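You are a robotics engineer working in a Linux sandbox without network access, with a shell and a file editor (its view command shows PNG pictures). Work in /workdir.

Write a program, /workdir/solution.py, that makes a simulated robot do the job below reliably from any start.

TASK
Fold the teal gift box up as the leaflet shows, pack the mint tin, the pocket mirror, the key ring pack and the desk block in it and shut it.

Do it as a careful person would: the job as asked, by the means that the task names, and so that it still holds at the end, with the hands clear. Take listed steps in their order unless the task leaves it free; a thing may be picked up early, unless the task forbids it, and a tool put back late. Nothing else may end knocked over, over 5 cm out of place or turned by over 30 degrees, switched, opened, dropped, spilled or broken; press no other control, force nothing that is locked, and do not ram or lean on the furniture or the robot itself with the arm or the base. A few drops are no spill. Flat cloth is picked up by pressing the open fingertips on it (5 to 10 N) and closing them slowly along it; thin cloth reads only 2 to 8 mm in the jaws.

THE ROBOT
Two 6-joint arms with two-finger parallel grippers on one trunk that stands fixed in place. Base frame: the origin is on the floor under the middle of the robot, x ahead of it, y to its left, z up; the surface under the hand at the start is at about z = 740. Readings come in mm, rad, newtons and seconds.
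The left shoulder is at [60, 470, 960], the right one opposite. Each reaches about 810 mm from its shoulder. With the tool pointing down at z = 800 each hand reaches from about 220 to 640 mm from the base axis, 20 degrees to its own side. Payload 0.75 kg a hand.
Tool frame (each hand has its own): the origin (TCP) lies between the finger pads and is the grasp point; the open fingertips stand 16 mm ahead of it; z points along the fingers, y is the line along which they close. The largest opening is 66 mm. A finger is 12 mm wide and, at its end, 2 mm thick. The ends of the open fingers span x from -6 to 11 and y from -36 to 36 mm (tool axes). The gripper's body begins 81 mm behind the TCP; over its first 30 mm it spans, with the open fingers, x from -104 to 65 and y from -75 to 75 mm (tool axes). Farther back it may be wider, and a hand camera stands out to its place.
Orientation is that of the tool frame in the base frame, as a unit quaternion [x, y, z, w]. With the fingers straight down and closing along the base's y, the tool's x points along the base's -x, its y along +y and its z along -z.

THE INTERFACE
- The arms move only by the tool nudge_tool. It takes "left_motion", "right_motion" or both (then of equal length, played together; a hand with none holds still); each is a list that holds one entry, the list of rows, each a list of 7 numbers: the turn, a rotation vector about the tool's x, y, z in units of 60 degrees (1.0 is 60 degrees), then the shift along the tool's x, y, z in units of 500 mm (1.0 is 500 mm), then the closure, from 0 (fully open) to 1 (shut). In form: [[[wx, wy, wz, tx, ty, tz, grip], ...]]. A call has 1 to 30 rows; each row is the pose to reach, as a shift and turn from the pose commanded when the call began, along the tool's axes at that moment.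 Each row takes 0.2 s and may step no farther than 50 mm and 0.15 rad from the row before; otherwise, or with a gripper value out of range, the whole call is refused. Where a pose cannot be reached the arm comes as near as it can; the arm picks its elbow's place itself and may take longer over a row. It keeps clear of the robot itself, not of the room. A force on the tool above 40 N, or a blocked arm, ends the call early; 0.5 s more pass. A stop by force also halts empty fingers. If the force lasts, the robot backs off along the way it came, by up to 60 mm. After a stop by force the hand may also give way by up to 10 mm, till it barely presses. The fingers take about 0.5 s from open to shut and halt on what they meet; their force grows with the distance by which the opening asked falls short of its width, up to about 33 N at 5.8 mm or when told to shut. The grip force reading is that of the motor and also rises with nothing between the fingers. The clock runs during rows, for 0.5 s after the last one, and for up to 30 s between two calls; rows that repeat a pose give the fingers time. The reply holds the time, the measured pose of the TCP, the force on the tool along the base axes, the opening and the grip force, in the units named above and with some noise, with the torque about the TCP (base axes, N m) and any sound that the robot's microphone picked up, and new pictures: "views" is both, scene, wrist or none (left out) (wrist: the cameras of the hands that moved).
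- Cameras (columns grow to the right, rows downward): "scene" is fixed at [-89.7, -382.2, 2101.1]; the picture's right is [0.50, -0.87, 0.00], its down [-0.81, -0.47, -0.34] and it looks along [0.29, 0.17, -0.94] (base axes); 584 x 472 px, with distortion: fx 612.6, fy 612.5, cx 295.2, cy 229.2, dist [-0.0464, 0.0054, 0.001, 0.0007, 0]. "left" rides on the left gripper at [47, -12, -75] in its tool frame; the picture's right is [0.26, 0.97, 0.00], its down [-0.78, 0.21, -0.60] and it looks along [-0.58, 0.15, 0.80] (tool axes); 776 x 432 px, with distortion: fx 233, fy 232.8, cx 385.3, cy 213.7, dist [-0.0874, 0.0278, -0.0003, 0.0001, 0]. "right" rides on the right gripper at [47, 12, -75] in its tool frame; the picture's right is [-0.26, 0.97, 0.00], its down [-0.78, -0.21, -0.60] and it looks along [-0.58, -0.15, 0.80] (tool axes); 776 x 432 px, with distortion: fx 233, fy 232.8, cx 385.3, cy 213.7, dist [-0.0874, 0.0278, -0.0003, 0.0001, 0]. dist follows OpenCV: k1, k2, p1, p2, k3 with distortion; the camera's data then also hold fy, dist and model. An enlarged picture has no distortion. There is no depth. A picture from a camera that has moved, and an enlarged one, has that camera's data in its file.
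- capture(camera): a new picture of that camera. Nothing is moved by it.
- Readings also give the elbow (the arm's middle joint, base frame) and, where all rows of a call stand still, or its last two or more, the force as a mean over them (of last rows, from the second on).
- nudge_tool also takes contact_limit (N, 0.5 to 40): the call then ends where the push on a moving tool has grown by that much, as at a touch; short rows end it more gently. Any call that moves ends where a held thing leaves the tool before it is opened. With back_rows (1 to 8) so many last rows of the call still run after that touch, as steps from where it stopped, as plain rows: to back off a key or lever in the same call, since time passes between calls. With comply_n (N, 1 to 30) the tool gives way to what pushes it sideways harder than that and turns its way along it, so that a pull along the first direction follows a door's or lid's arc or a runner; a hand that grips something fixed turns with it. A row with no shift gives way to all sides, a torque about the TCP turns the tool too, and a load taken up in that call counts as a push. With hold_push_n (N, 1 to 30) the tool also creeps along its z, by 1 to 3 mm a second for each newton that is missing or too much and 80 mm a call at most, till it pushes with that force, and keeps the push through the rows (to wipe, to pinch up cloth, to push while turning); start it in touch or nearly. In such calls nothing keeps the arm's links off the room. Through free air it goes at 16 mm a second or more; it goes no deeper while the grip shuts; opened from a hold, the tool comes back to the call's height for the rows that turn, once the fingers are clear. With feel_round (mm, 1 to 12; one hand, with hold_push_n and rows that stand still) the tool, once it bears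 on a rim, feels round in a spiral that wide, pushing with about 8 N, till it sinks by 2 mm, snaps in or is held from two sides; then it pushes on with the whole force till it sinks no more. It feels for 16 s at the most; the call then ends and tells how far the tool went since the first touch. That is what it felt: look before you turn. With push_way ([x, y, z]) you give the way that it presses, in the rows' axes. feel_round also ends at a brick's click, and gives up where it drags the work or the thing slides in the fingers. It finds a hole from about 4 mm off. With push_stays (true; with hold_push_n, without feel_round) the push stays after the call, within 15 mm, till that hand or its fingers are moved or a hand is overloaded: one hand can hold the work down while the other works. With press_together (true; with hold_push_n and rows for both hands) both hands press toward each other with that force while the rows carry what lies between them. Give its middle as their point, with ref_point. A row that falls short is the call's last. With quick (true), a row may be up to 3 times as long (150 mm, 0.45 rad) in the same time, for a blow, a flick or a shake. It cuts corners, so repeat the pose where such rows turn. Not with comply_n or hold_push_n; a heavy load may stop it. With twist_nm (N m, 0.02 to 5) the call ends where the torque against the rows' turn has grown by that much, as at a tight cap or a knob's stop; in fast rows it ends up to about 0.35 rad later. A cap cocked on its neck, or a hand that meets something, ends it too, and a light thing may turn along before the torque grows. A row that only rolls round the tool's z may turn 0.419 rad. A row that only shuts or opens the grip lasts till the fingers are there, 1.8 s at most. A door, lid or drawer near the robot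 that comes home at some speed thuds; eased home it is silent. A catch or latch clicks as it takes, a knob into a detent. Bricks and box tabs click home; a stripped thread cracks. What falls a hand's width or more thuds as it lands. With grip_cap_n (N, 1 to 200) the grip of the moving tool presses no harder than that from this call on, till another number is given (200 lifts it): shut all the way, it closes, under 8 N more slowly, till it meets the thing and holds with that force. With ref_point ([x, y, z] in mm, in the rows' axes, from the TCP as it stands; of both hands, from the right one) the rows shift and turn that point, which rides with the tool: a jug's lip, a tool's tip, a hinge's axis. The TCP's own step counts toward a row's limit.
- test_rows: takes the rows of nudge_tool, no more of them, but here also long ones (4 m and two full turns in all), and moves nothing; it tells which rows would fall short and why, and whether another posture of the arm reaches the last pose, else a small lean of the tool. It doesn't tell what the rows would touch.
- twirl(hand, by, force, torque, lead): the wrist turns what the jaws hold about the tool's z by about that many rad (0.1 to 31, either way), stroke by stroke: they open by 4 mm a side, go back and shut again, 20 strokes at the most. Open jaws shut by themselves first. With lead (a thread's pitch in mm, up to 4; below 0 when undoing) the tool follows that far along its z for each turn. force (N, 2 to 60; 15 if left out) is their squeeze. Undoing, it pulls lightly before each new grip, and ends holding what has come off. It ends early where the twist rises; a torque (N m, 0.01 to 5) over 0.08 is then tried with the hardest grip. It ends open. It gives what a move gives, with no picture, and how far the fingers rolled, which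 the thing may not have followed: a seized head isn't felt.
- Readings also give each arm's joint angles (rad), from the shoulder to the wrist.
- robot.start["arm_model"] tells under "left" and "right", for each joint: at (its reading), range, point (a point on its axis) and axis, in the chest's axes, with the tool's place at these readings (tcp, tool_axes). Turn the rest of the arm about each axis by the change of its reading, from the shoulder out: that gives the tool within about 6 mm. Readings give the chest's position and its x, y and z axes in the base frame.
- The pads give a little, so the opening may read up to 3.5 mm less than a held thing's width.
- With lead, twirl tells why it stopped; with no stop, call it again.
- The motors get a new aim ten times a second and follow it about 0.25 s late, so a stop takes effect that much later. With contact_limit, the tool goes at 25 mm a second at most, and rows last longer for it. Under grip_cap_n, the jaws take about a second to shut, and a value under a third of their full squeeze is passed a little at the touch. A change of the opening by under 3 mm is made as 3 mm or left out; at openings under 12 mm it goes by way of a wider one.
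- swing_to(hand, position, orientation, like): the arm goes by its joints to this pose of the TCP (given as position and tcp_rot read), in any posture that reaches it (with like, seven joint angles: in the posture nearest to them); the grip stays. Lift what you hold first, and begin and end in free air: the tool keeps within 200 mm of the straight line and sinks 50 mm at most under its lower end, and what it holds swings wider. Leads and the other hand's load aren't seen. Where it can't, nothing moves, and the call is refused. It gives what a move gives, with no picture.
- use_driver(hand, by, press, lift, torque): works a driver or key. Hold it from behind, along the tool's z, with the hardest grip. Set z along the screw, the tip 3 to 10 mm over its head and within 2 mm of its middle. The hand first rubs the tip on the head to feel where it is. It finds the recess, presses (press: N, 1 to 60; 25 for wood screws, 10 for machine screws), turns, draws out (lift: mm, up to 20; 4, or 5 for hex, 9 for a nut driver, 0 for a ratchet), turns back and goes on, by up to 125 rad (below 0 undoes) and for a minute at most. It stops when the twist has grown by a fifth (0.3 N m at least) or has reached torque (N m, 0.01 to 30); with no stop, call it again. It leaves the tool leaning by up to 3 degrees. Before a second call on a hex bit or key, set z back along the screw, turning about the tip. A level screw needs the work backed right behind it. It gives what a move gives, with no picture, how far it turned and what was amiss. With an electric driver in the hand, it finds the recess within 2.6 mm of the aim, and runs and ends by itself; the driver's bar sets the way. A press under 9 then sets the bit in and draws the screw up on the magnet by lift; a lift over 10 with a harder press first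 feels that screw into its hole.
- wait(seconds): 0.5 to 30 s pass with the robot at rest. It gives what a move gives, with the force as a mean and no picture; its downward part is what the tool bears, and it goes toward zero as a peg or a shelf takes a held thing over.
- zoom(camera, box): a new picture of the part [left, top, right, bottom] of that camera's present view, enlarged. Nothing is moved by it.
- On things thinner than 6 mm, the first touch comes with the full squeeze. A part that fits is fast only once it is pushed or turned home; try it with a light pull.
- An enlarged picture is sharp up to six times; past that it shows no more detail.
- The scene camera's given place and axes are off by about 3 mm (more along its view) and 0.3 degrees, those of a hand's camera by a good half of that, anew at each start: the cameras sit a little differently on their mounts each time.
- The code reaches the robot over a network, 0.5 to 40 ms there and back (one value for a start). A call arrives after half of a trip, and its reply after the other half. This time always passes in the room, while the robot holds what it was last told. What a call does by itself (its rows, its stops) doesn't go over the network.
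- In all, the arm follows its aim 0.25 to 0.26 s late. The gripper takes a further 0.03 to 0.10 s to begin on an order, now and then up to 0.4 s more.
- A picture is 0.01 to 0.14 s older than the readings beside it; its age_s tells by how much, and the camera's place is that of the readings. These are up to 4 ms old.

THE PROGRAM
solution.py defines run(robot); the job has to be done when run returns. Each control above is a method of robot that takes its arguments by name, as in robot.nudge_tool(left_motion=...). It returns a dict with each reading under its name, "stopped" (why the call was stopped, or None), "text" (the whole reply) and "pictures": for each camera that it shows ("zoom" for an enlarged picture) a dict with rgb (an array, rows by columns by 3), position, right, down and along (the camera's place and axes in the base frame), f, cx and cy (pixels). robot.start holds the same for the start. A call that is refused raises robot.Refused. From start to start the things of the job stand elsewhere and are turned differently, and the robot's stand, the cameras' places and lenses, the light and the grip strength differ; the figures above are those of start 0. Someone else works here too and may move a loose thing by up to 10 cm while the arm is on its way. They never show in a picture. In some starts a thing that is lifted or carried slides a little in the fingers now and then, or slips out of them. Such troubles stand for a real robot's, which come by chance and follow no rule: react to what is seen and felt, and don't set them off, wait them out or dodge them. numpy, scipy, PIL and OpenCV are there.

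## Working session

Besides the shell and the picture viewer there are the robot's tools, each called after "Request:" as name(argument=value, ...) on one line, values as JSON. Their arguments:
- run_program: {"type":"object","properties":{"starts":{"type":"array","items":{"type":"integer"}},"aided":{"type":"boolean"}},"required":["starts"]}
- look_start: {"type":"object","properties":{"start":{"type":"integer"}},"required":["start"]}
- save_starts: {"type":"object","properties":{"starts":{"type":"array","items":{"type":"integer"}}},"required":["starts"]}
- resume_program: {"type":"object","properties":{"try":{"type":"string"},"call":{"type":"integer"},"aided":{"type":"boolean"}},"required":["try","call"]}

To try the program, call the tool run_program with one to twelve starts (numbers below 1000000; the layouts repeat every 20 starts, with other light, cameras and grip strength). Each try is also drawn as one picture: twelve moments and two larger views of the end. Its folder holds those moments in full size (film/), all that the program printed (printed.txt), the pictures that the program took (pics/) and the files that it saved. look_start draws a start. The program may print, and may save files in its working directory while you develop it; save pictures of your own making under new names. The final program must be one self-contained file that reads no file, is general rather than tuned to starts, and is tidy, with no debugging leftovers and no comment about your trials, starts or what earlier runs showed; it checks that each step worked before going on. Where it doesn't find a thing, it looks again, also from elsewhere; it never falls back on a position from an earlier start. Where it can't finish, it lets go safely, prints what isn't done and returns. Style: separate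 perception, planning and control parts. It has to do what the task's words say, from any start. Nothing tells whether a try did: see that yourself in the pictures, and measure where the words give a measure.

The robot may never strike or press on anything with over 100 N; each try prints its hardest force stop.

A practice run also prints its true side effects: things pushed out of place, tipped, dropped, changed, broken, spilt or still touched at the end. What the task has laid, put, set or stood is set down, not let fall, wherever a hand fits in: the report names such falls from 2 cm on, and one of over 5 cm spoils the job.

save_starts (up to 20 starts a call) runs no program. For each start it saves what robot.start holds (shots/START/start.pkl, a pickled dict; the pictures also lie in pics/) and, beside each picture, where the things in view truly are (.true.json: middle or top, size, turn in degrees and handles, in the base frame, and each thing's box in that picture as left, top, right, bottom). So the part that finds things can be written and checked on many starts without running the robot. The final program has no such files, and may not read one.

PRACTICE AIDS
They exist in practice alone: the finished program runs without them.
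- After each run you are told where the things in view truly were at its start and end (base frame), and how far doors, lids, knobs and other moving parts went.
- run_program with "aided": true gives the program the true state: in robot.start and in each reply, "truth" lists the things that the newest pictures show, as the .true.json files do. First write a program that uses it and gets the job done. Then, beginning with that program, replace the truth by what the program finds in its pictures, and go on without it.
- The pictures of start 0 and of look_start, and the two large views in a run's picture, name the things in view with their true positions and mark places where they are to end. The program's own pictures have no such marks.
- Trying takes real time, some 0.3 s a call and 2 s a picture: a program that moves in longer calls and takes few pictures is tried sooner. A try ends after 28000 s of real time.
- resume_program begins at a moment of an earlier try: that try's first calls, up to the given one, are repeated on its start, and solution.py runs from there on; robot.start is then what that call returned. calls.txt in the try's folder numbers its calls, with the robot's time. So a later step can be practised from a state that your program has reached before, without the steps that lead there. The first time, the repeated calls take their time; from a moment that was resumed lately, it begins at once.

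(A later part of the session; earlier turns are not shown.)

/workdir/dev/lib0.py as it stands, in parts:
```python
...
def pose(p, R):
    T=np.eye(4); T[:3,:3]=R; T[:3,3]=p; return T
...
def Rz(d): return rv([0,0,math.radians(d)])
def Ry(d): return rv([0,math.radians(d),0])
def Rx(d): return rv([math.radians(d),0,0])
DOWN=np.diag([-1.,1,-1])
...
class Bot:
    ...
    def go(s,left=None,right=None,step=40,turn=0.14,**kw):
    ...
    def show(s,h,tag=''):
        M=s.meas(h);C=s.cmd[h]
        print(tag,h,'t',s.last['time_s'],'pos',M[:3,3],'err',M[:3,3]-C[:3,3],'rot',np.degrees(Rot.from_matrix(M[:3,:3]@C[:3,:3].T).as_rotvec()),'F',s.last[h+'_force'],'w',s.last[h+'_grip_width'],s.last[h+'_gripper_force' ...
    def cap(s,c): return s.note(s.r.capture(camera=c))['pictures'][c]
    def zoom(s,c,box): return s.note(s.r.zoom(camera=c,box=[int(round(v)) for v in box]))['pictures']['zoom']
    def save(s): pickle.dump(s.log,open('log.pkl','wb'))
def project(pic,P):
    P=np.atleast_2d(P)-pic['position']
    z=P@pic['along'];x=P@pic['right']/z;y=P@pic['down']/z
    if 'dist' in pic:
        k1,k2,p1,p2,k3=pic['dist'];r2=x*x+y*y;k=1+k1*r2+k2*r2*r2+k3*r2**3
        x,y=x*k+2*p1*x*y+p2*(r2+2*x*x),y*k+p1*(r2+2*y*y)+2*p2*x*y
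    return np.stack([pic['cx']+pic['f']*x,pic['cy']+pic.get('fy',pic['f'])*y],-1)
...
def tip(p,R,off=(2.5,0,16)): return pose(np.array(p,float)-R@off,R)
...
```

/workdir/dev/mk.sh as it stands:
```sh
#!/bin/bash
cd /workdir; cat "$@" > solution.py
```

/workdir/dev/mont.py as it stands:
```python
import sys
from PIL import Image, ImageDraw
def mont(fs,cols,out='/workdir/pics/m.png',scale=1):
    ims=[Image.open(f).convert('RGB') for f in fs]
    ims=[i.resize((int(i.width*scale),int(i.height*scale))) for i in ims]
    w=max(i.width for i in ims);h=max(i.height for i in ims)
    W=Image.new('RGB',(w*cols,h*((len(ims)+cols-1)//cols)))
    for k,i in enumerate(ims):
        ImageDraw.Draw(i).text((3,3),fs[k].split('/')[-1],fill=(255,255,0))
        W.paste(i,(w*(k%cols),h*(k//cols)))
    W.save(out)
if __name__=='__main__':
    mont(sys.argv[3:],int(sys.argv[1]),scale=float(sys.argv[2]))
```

Request:
run_program(starts=[14], aided=true)

```text
start 14: the program ran to its end; ended at 23 s after 30 calls; force stops 0; side effects: gift box is still touched; picture: runs/006_start14/film.png
truly, at the start (base frame, mm): teal gift box middle [384.0, -36.0, 741.0], turned -177.0 degrees; mint tin middle [348.0, 310.0, 752.0], turned -87.0 degrees; teal gift box inside top [384.0, -37.0, 743.0], turned -177.0 degrees; pocket mirror middle [452.0, 230.0, 752.0], turned -70.0 degrees; key ring pack middle [450.0, 312.0, 752.0], turned -93.0 degrees; desk block middle [348.0, 230.0, 752.0], turned -94.0 degrees; teal gift box right side middle [263.0, -41.0, 741.0], turned to 0.0 degrees (shut 90.0, open 0.0); teal gift box right front ear middle [257.0, 86.0, 741.0], turned to -0.0 degrees (shut 90.0, open 0.0); teal gift box front wall middle [379.0, 91.0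, 741.0], turned to -0.0 degrees (shut 90.0, open 0.0); teal gift box right back ear middle [269.0, -167.0, 741.0], turned to 0.0 degrees (shut 90.0, open 0.0); order tray middle [400.0, 270.0, 744.0], turned -90.0 degrees; teal gift box wall top middle [377.0, 119.0, 741.0], turned to -0.0 degrees (shut 90.0, open 0.0); white printed t-shirt middle [486.0, 566.0, 764.0], its own corners (two of the hem, then the upper outer ends) [[479.0, 595.0, 741.0], [467.0, 573.0, 741.0], [509.0, 516.0, 741.0], [405.0, 582.0, 747.0]], the middle of its top edge [547.0, 566.0, 750.0], 23% lying open; teal gift box back wall middle [390.0, -162.0, 741.0], turned to -0.0 degrees (shut 90.0, open 0.0); teal gift box inner wall middle [376.0, 147.0, 741.0], turned to 0.0 degrees (shut 90.0, open 0.0); teal gift box left side middle [506.0, -30.0, 741.0], turned to 0.0 degrees (shut 90.0, open 0.0)
truly, at the end (base frame, mm): teal gift box middle [391.0, -45.0, 741.0], turned -178.0 degrees; mint tin middle [348.0, 310.0, 752.0], turned -87.0 degrees; teal gift box inside top [391.0, -46.0, 743.0], turned -178.0 degrees; pocket mirror middle [452.0, 230.0, 752.0], turned -70.0 degrees; key ring pack middle [450.0, 312.0, 752.0], turned -93.0 degrees; desk block middle [348.0, 230.0, 752.0], turned -94.0 degrees; teal gift box front wall middle [386.0, 82.0, 742.0], turned to 0.0 degrees (shut 90.0, open 0.0); teal gift box right side middle [269.0, -49.0, 742.0], turned to 0.0 degrees (shut 90.0, open 0.0); teal gift box wall top middle [385.0, 110.0, 742.0], turned to -0.0 degrees (shut 90.0, open 0.0); teal gift box left side middle [512.0, -40.0, 742.0], turned to 0.0 degrees (shut 90.0, open 0.0); teal gift box left front ear middle [507.0, 88.0, 742.0], turned to 0.0 degrees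 (shut 90.0, open 0.0); teal gift box inner wall middle [384.0, 138.0, 742.0], turned to -0.0 degrees (shut 90.0, open 0.0); teal gift box right back ear middle [275.0, -176.0, 742.0], turned to 0.0 degrees (shut 90.0, open 0.0); teal gift box right front ear middle [264.0, 78.0, 742.0], turned to 0.0 degrees (shut 90.0, open 0.0); teal gift box back wall middle [396.0, -171.0, 741.0], turned to 0.0 degrees (shut 90.0, open 0.0); teal gift box left back ear middle [517.0, -166.0, 742.0], turned to 0.0 degrees (shut 90.0, open 0.0)
truly, parts that move: teal gift box right side turns from 90 (shut) to 0 (open) degrees: 0 at the start, 0 to 0 on the way, 0 at the end; teal gift box right front ear turns from 90 (shut) to 0 (open) degrees: -0 at the start, -0 to -0 on the way, 0 at the end; teal gift box front wall turns from 90 (shut) to 0 (open) degrees: -0 at the start, -0 to -0 on the way, 0 at the end; teal gift box right back ear turns from 90 (shut) to 0 (open) degrees: 0 at the start, 0 to 0 on the way, 0 at the end; teal gift box wall top turns from 90 (shut) to 0 (open) degrees: -0 at the start, -0 to -0 on the way, -0 at the end; teal gift box back wall turns from 90 (shut) to 0 (open) degrees: -0 at the start, -0 to -0 on the way, 0 at the end; teal gift box inner wall turns from 90 (shut) to 0 (open) degrees: 0 at the start, 0 to 0 on the way, -0 at the end; teal gift box left side turns from 90 (shut) to 0 (open) degrees: 0 at the start, 0 to 0 on the way, 0 at the end
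 pos [213.9 -71.7 811.9] err [ -1.2   11.94 112.1 ] rot [ 3.04 -1.52  0.44] F [1.4, 0.8, 3.0] w 0.0 20.6
down left t 8.7 pos [400.9  21.3 770.8] err [5.05 2.46 1.34] rot [ 0.69 -0.14 -0.01] F [0.2, 0.1, 1.6] w 0.0 20.7
down left t 9.4 pos [400.6  21.7 766.6] err [4.75 2.86 1.14] rot [ 0.69 -0.14 -0.01] F [-0.2, 0.7, 2.3] w 0.0 20.6
down left t 10.1 pos [400.3  21.7 763.1] err [4.45 2.86 1.64] rot [ 0.69 -0.14 -0.01] F [-0.4, 0.8, 2.0] w 0.0 20.7
down left t 10.9 pos [399.7  21.9 758.3] err [3.85 3.06 0.84] rot [ 0.69 -0.03 -0.04] F [-1.3, 0.4, 1.2] w 0.0 20.6
down left t 11.6 pos [399.9  21.7 756.5] err [4.05 2.86 3.04] rot [ 0.58 -0.15 -0.01] F [-2.5, 4.1, 6.7] w 0.0 20.2
down left t 12.3 pos [401.   20.1 756.3] err [5.15 1.26 6.84] rot [ 0.07 -0.36  0.13] F [-4.0, 3.5, 8.9] w 0.0 20.5
down left t 13.0 pos [402.   18.6 756.1] err [ 6.15 -0.24 10.64] rot [-0.41 -0.42  0.35] F [-4.2, 4.8, 11.2] w 0.0 20.7
down left t 13.8 pos [403.3  16.7 756.1] err [ 7.45 -2.14 14.64] rot [-0.77 -0.66  0.39] F [-5.6, 6.5, 16.4] w 0.0 20.6
down left t 14.5 pos [404.5  15.1 755.6] err [ 8.65 -3.74 18.14] rot [-1.13 -0.97  0.57] F [-7.5, 7.8, 20.1] w 0.0 20.8
down left t 15.2 pos [405.7  13.5 755.9] err [ 9.85 -5.34 22.44] rot [-1.49 -1.12  0.47] F [-6.6, 9.4, 21.2] w 0.0 20.9
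down right t 15.9 pos [214.3 -72.4 811.2] err [ -0.8   11.24 115.4 ] rot [ 2.89 -1.5   0.32] F [1.0, -0.1, 3.7] w 0.0 20.9
down right t 16.7 pos [214.3 -72.4 811.1] err [ -0.8   11.24 119.3 ] rot [ 2.89 -1.5   0.32] F [1.4, -0.1, 2.2] w 0.0 20.9
down right t 17.4 pos [214.3 -72.5 811.1] err [ -0.8   11.14 123.3 ] rot [ 2.89 -1.5   0.32] F [1.2, 0.8, 2.6] w 0.0 20.9
down right t 18.1 pos [214.3 -72.5 811.1] err [ -0.8   11.14 127.3 ] rot [ 2.89 -1.5   0.32] F [0.6, 0.5, 2.9] w 0.0 21.0
down right t 18.9 pos [214.4 -72.5 811. ] err [ -0.7   11.14 131.2 ] rot [ 2.89 -1.5   0.32] F [1.1, 0.3, 2.4] w 0.0 21.0
down right t 19.6 pos [214.4 -72.6 811. ] err [ -0.7   11.04 135.2 ] rot [ 2.89 -1.5   0.32] F [1.2, 0.8, 3.6] w 0.0 21.4
down right t 20.3 pos [214.4 -72.6 810.9] err [ -0.7   11.04 139.1 ] rot [ 2.89 -1.5   0.32] F [0.9, 0.2, 2.6] w 0.0 21.3
down right t 21.0 pos [214.4 -72.6 810.9] err [ -0.7   11.04 143.1 ] rot [ 2.89 -1.5   0.32] F [0.4, 0.7, 2.0] w 0.0 20.8
down right t 21.8 pos [214.5 -72.7 810.9] err [ -0.6   10.94 147.1 ] rot [ 2.89 -1.5   0.32] F [1.0, 0.4, 2.6] w 0.0 21.6
down right t 22.5 pos [214.5 -72.7 810.8] err [ -0.6   10.94 151.  ] rot [ 2.89 -1.5   0.32] F [1.1, 0.0, 3.5] w 0.0 21.5
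```

```bash
cd /workdir; head -20 runs/006_start14/printed.txt; python3 dev/mont.py 2 1 runs/006_start14/film/11* runs/006_start14/pics/*[1-9]*.png
```

```text
 left t 5.5 pos [401.2  21.5 773.8] err [5.35 2.66 0.34] rot [ 0.59 -0.31 -0.21] F [-0.5, 2.5, 1.8] w 0.0 20.5
 right t 8.0 pos [213.9 -71.7 811.9] err [ -1.2   11.94 112.1 ] rot [ 3.04 -1.52  0.44] F [1.4, 0.8, 3.0] w 0.0 20.6
down left t 8.7 pos [400.9  21.3 770.8] err [5.05 2.46 1.34] rot [ 0.69 -0.14 -0.01] F [0.2, 0.1, 1.6] w 0.0 20.7
down left t 9.4 pos [400.6  21.7 766.6] err [4.75 2.86 1.14] rot [ 0.69 -0.14 -0.01] F [-0.2, 0.7, 2.3] w 0.0 20.6
down left t 10.1 pos [400.3  21.7 763.1] err [4.45 2.86 1.64] rot [ 0.69 -0.14 -0.01] F [-0.4, 0.8, 2.0] w 0.0 20.7
down left t 10.9 pos [399.7  21.9 758.3] err [3.85 3.06 0.84] rot [ 0.69 -0.03 -0.04] F [-1.3, 0.4, 1.2] w 0.0 20.6
down left t 11.6 pos [399.9  21.7 756.5] err [4.05 2.86 3.04] rot [ 0.58 -0.15 -0.01] F [-2.5, 4.1, 6.7] w 0.0 20.2
down left t 12.3 pos [401.   20.1 756.3] err [5.15 1.26 6.84] rot [ 0.07 -0.36  0.13] F [-4.0, 3.5, 8.9] w 0.0 20.5
down left t 13.0 pos [402.   18.6 756.1] err [ 6.15 -0.24 10.64] rot [-0.41 -0.42  0.35] F [-4.2, 4.8, 11.2] w 0.0 20.7
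down left t 13.8 pos [403.3  16.7 756.1] err [ 7.45 -2.14 14.64] rot [-0.77 -0.66  0.39] F [-5.6, 6.5, 16.4] w 0.0 20.6
down left t 14.5 pos [404.5  15.1 755.6] err [ 8.65 -3.74 18.14] rot [-1.13 -0.97  0.57] F [-7.5, 7.8, 20.1] w 0.0 20.8
down left t 15.2 pos [405.7  13.5 755.9] err [ 9.85 -5.34 22.44] rot [-1.49 -1.12  0.47] F [-6.6, 9.4, 21.2] w 0.0 20.9
down right t 15.9 pos [214.3 -72.4 811.2] err [ -0.8   11.24 115.4 ] rot [ 2.89 -1.5   0.32] F [1.0, -0.1, 3.7] w 0.0 20.9
down right t 16.7 pos [214.3 -72.4 811.1] err [ -0.8   11.24 119.3 ] rot [ 2.89 -1.5   0.32] F [1.4, -0.1, 2.2] w 0.0 20.9
down right t 17.4 pos [214.3 -72.5 811.1] err [ -0.8   11.14 123.3 ] rot [ 2.89 -1.5   0.32] F [1.2, 0.8, 2.6] w 0.0 20.9
down right t 18.1 pos [214.3 -72.5 811.1] err [ -0.8   11.14 127.3 ] rot [ 2.89 -1.5   0.32] F [0.6, 0.5, 2.9] w 0.0 21.0
down right t 18.9 pos [214.4 -72.5 811. ] err [ -0.7   11.14 131.2 ] rot [ 2.89 -1.5   0.32] F [1.1, 0.3, 2.4] w 0.0 21.0
down right t 19.6 pos [214.4 -72.6 811. ] err [ -0.7   11.04 135.2 ] rot [ 2.89 -1.5   0.32] F [1.2, 0.8, 3.6] w 0.0 21.4
down right t 20.3 pos [214.4 -72.6 810.9] err [ -0.7   11.04 139.1 ] rot [ 2.89 -1.5   0.32] F [0.9, 0.2, 2.6] w 0.0 21.3
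down right t 21.0 pos [214.4 -72.6 810.9] err [ -0.7   11.04 143.1 ] rot [ 2.89 -1.5   0.32] F [0.4, 0.7, 2.0] w 0.0 20.8
```

View /workdir/pics/m.png

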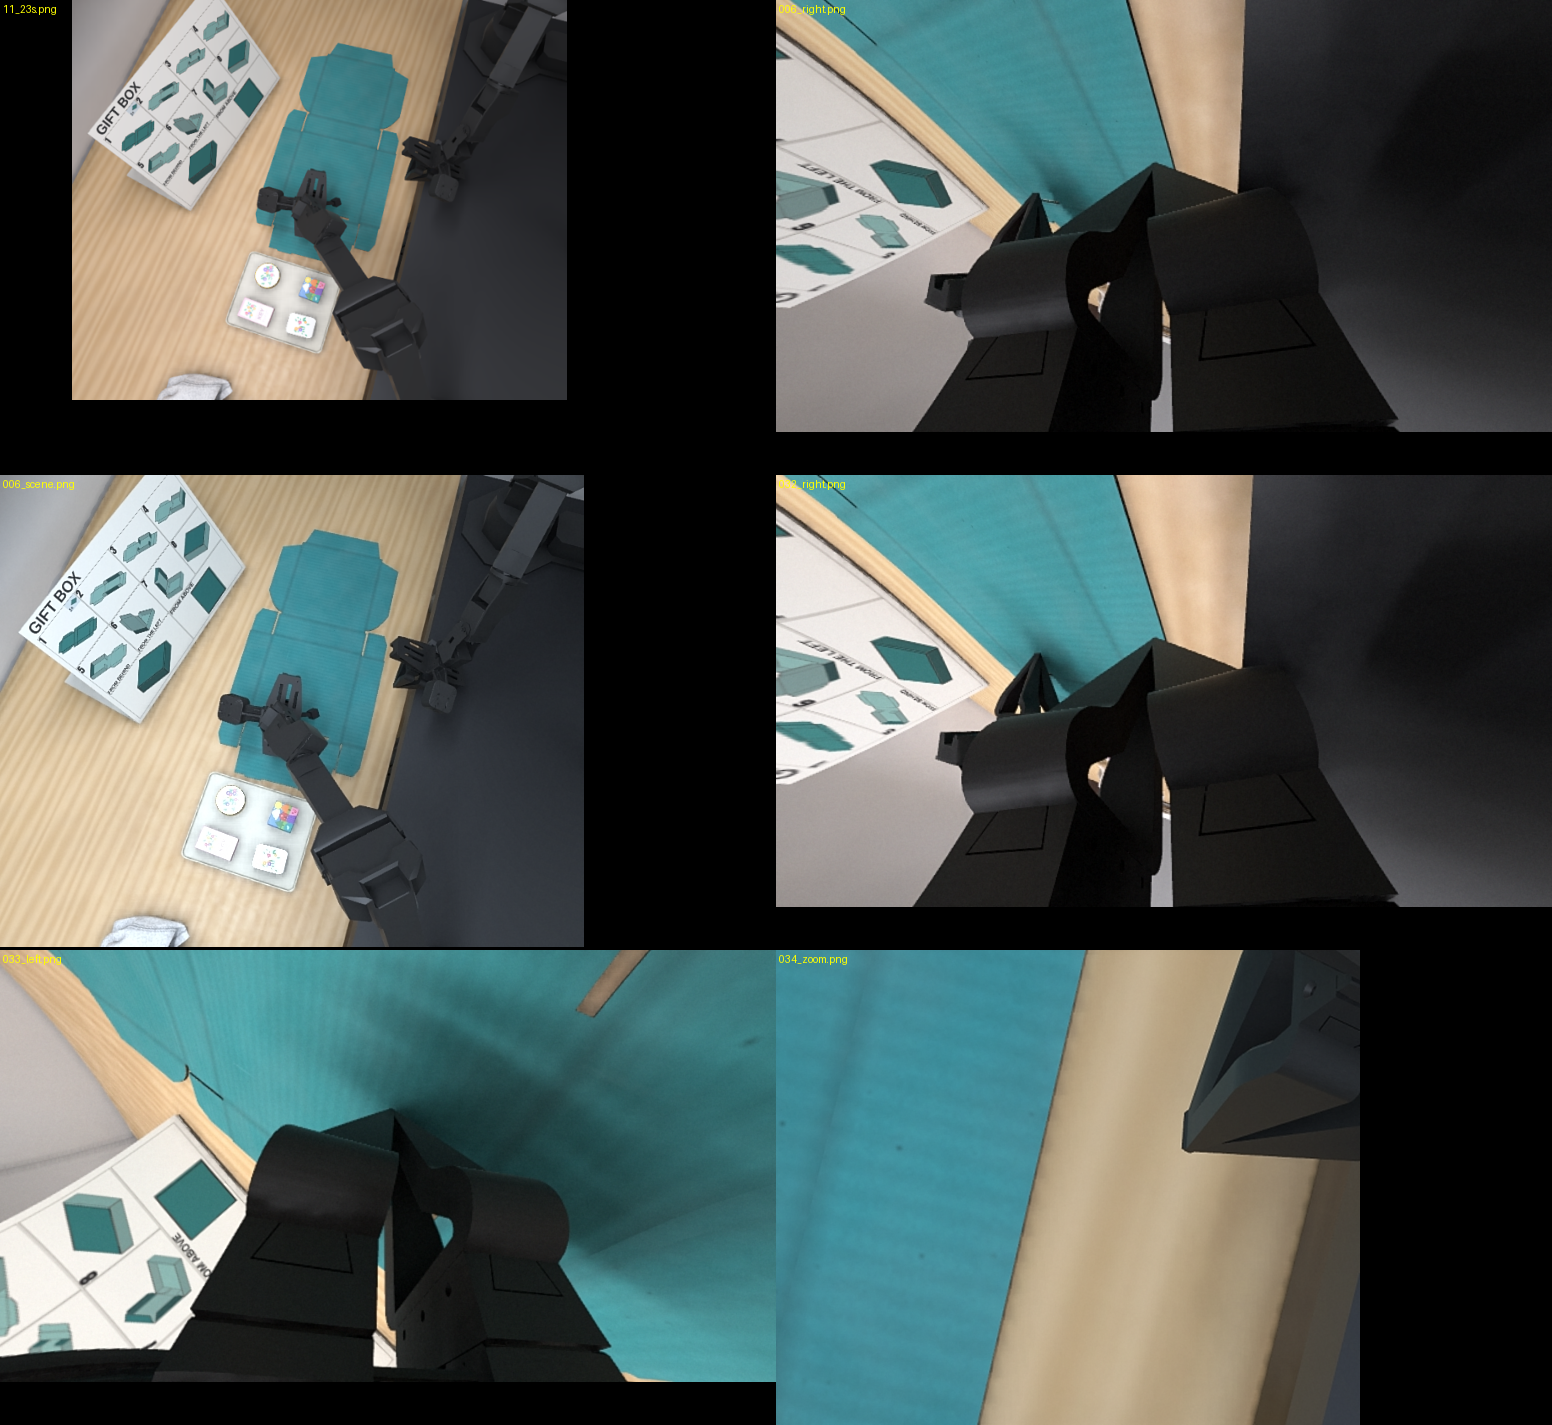

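```bash
cd /workdir; python3 - <<'E'
import pickle,numpy as np,cv2,sys
sys.path.insert(0,'/workdir/dev')
from lib0 import *
s=0.33
xs=np.arange(1000,-50,-1/s);ys=np.arange(600,-800,-1/s)
Y,X=np.meshgrid(ys,xs)
P=np.stack([X.ravel(),Y.ravel(),740+0*X.ravel()],1)
T=[]
for k in range(20):
    p=pickle.load(open(f'shots/{k}/start.pkl','rb'))['pictures']['scene']
    u=project(p,P).astype(np.float32).reshape(X.shape+(2,))
    im=cv2.remap(p['rgb'],u,None,cv2.INTER_LINEAR)
    for x in range(0,1000,200): cv2.line(im,(0,int((1000-x)*s)),(1000,int((1000-x)*s)),(255,255,0) if x==200 else (0,0,255),1)
    for y in range(-800,600,200): cv2.line(im,(int((600-y)*s),0),(int((600-y)*s),1000),(255,255,0) if y==0 else (0,0,255),1)
    cv2.putText(im,str(k),(5,20),0,0.7,(255,0,0),2)
    T.append(im)
cv2.imwrite('pics/m.png',np.vstack([np.hstack(T[i*4:i*4+4]) for i in range(5)])[:,:,::-1])
E
```

```text
(no output)
```

View /workdir/pics/m.png

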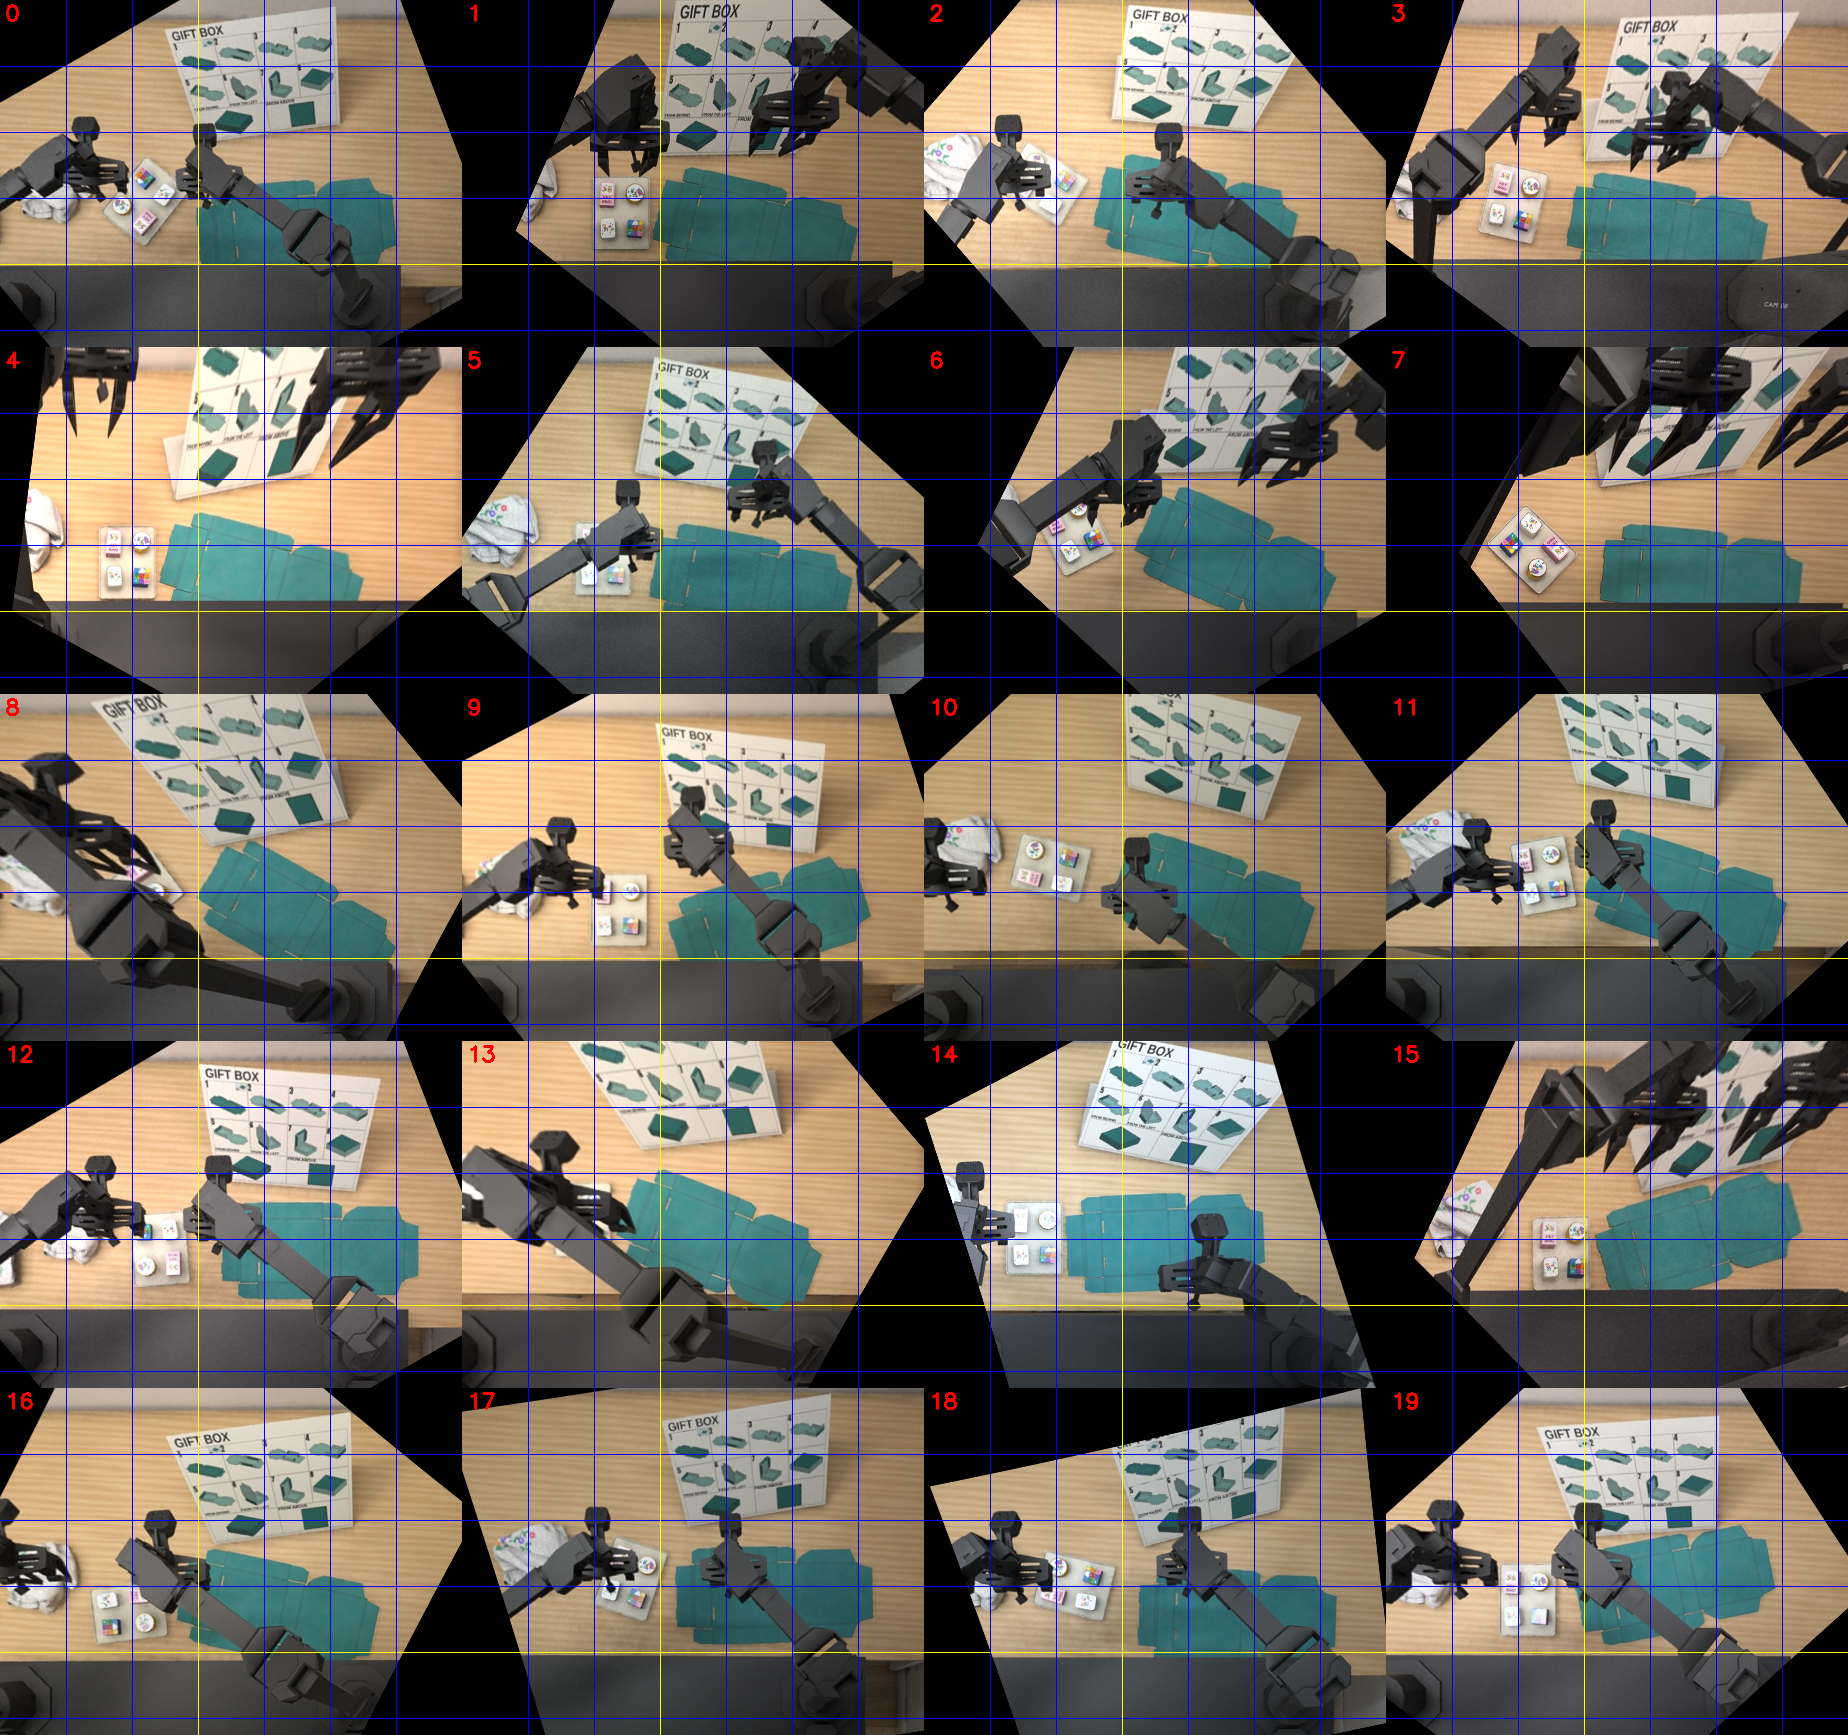

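```bash
cd /workdir
cat > dev/e4.py <<'E'
def run(robot):
    b=Bot(robot)
    t=[t for t in robot.start['truth'] if t['name']=='teal gift box'][0]
    B=pose([*t['centre'][:2],740],Rz(t['yaw']));RB=B[:3,:3]
    W=lambda x,y,z:(B@[x,y,z,1])[:3]
    b.go(left=pose([300,400,1000],DOWN))
    c=W(0,0,0);dx=380-c[0]
    for (x,y,z,yaw,roll,pitch) in [(0,0,200,0,0,0),(0,0,100,0,0,0),(0,0,100,90,0,0),(0,0,40,90,0,0),(0,0,40,90,25,0),(0,0,40,90,-25,0),(0,0,40,90,0,0),(0,0,40,90,0,25),(0,0,40,90,0,-25),(0,0,100,0,0,0),(0,0,40,-90,0,0),(0,-60,40,-90,25,0),(0,60,40,-90,-25,0),(0,0,200,0,0,0)]:
        R=RB@Rz(180+yaw)@DOWN@Rx(roll)@Ry(pitch)
        b.go(right=tip(W(x,y,z)+[dx,0,0],R),views='wrist');b.show('right')
    b.save()
E
dev/mk.sh dev/lib0.py dev/e4.py
```

```text
(no output)
```

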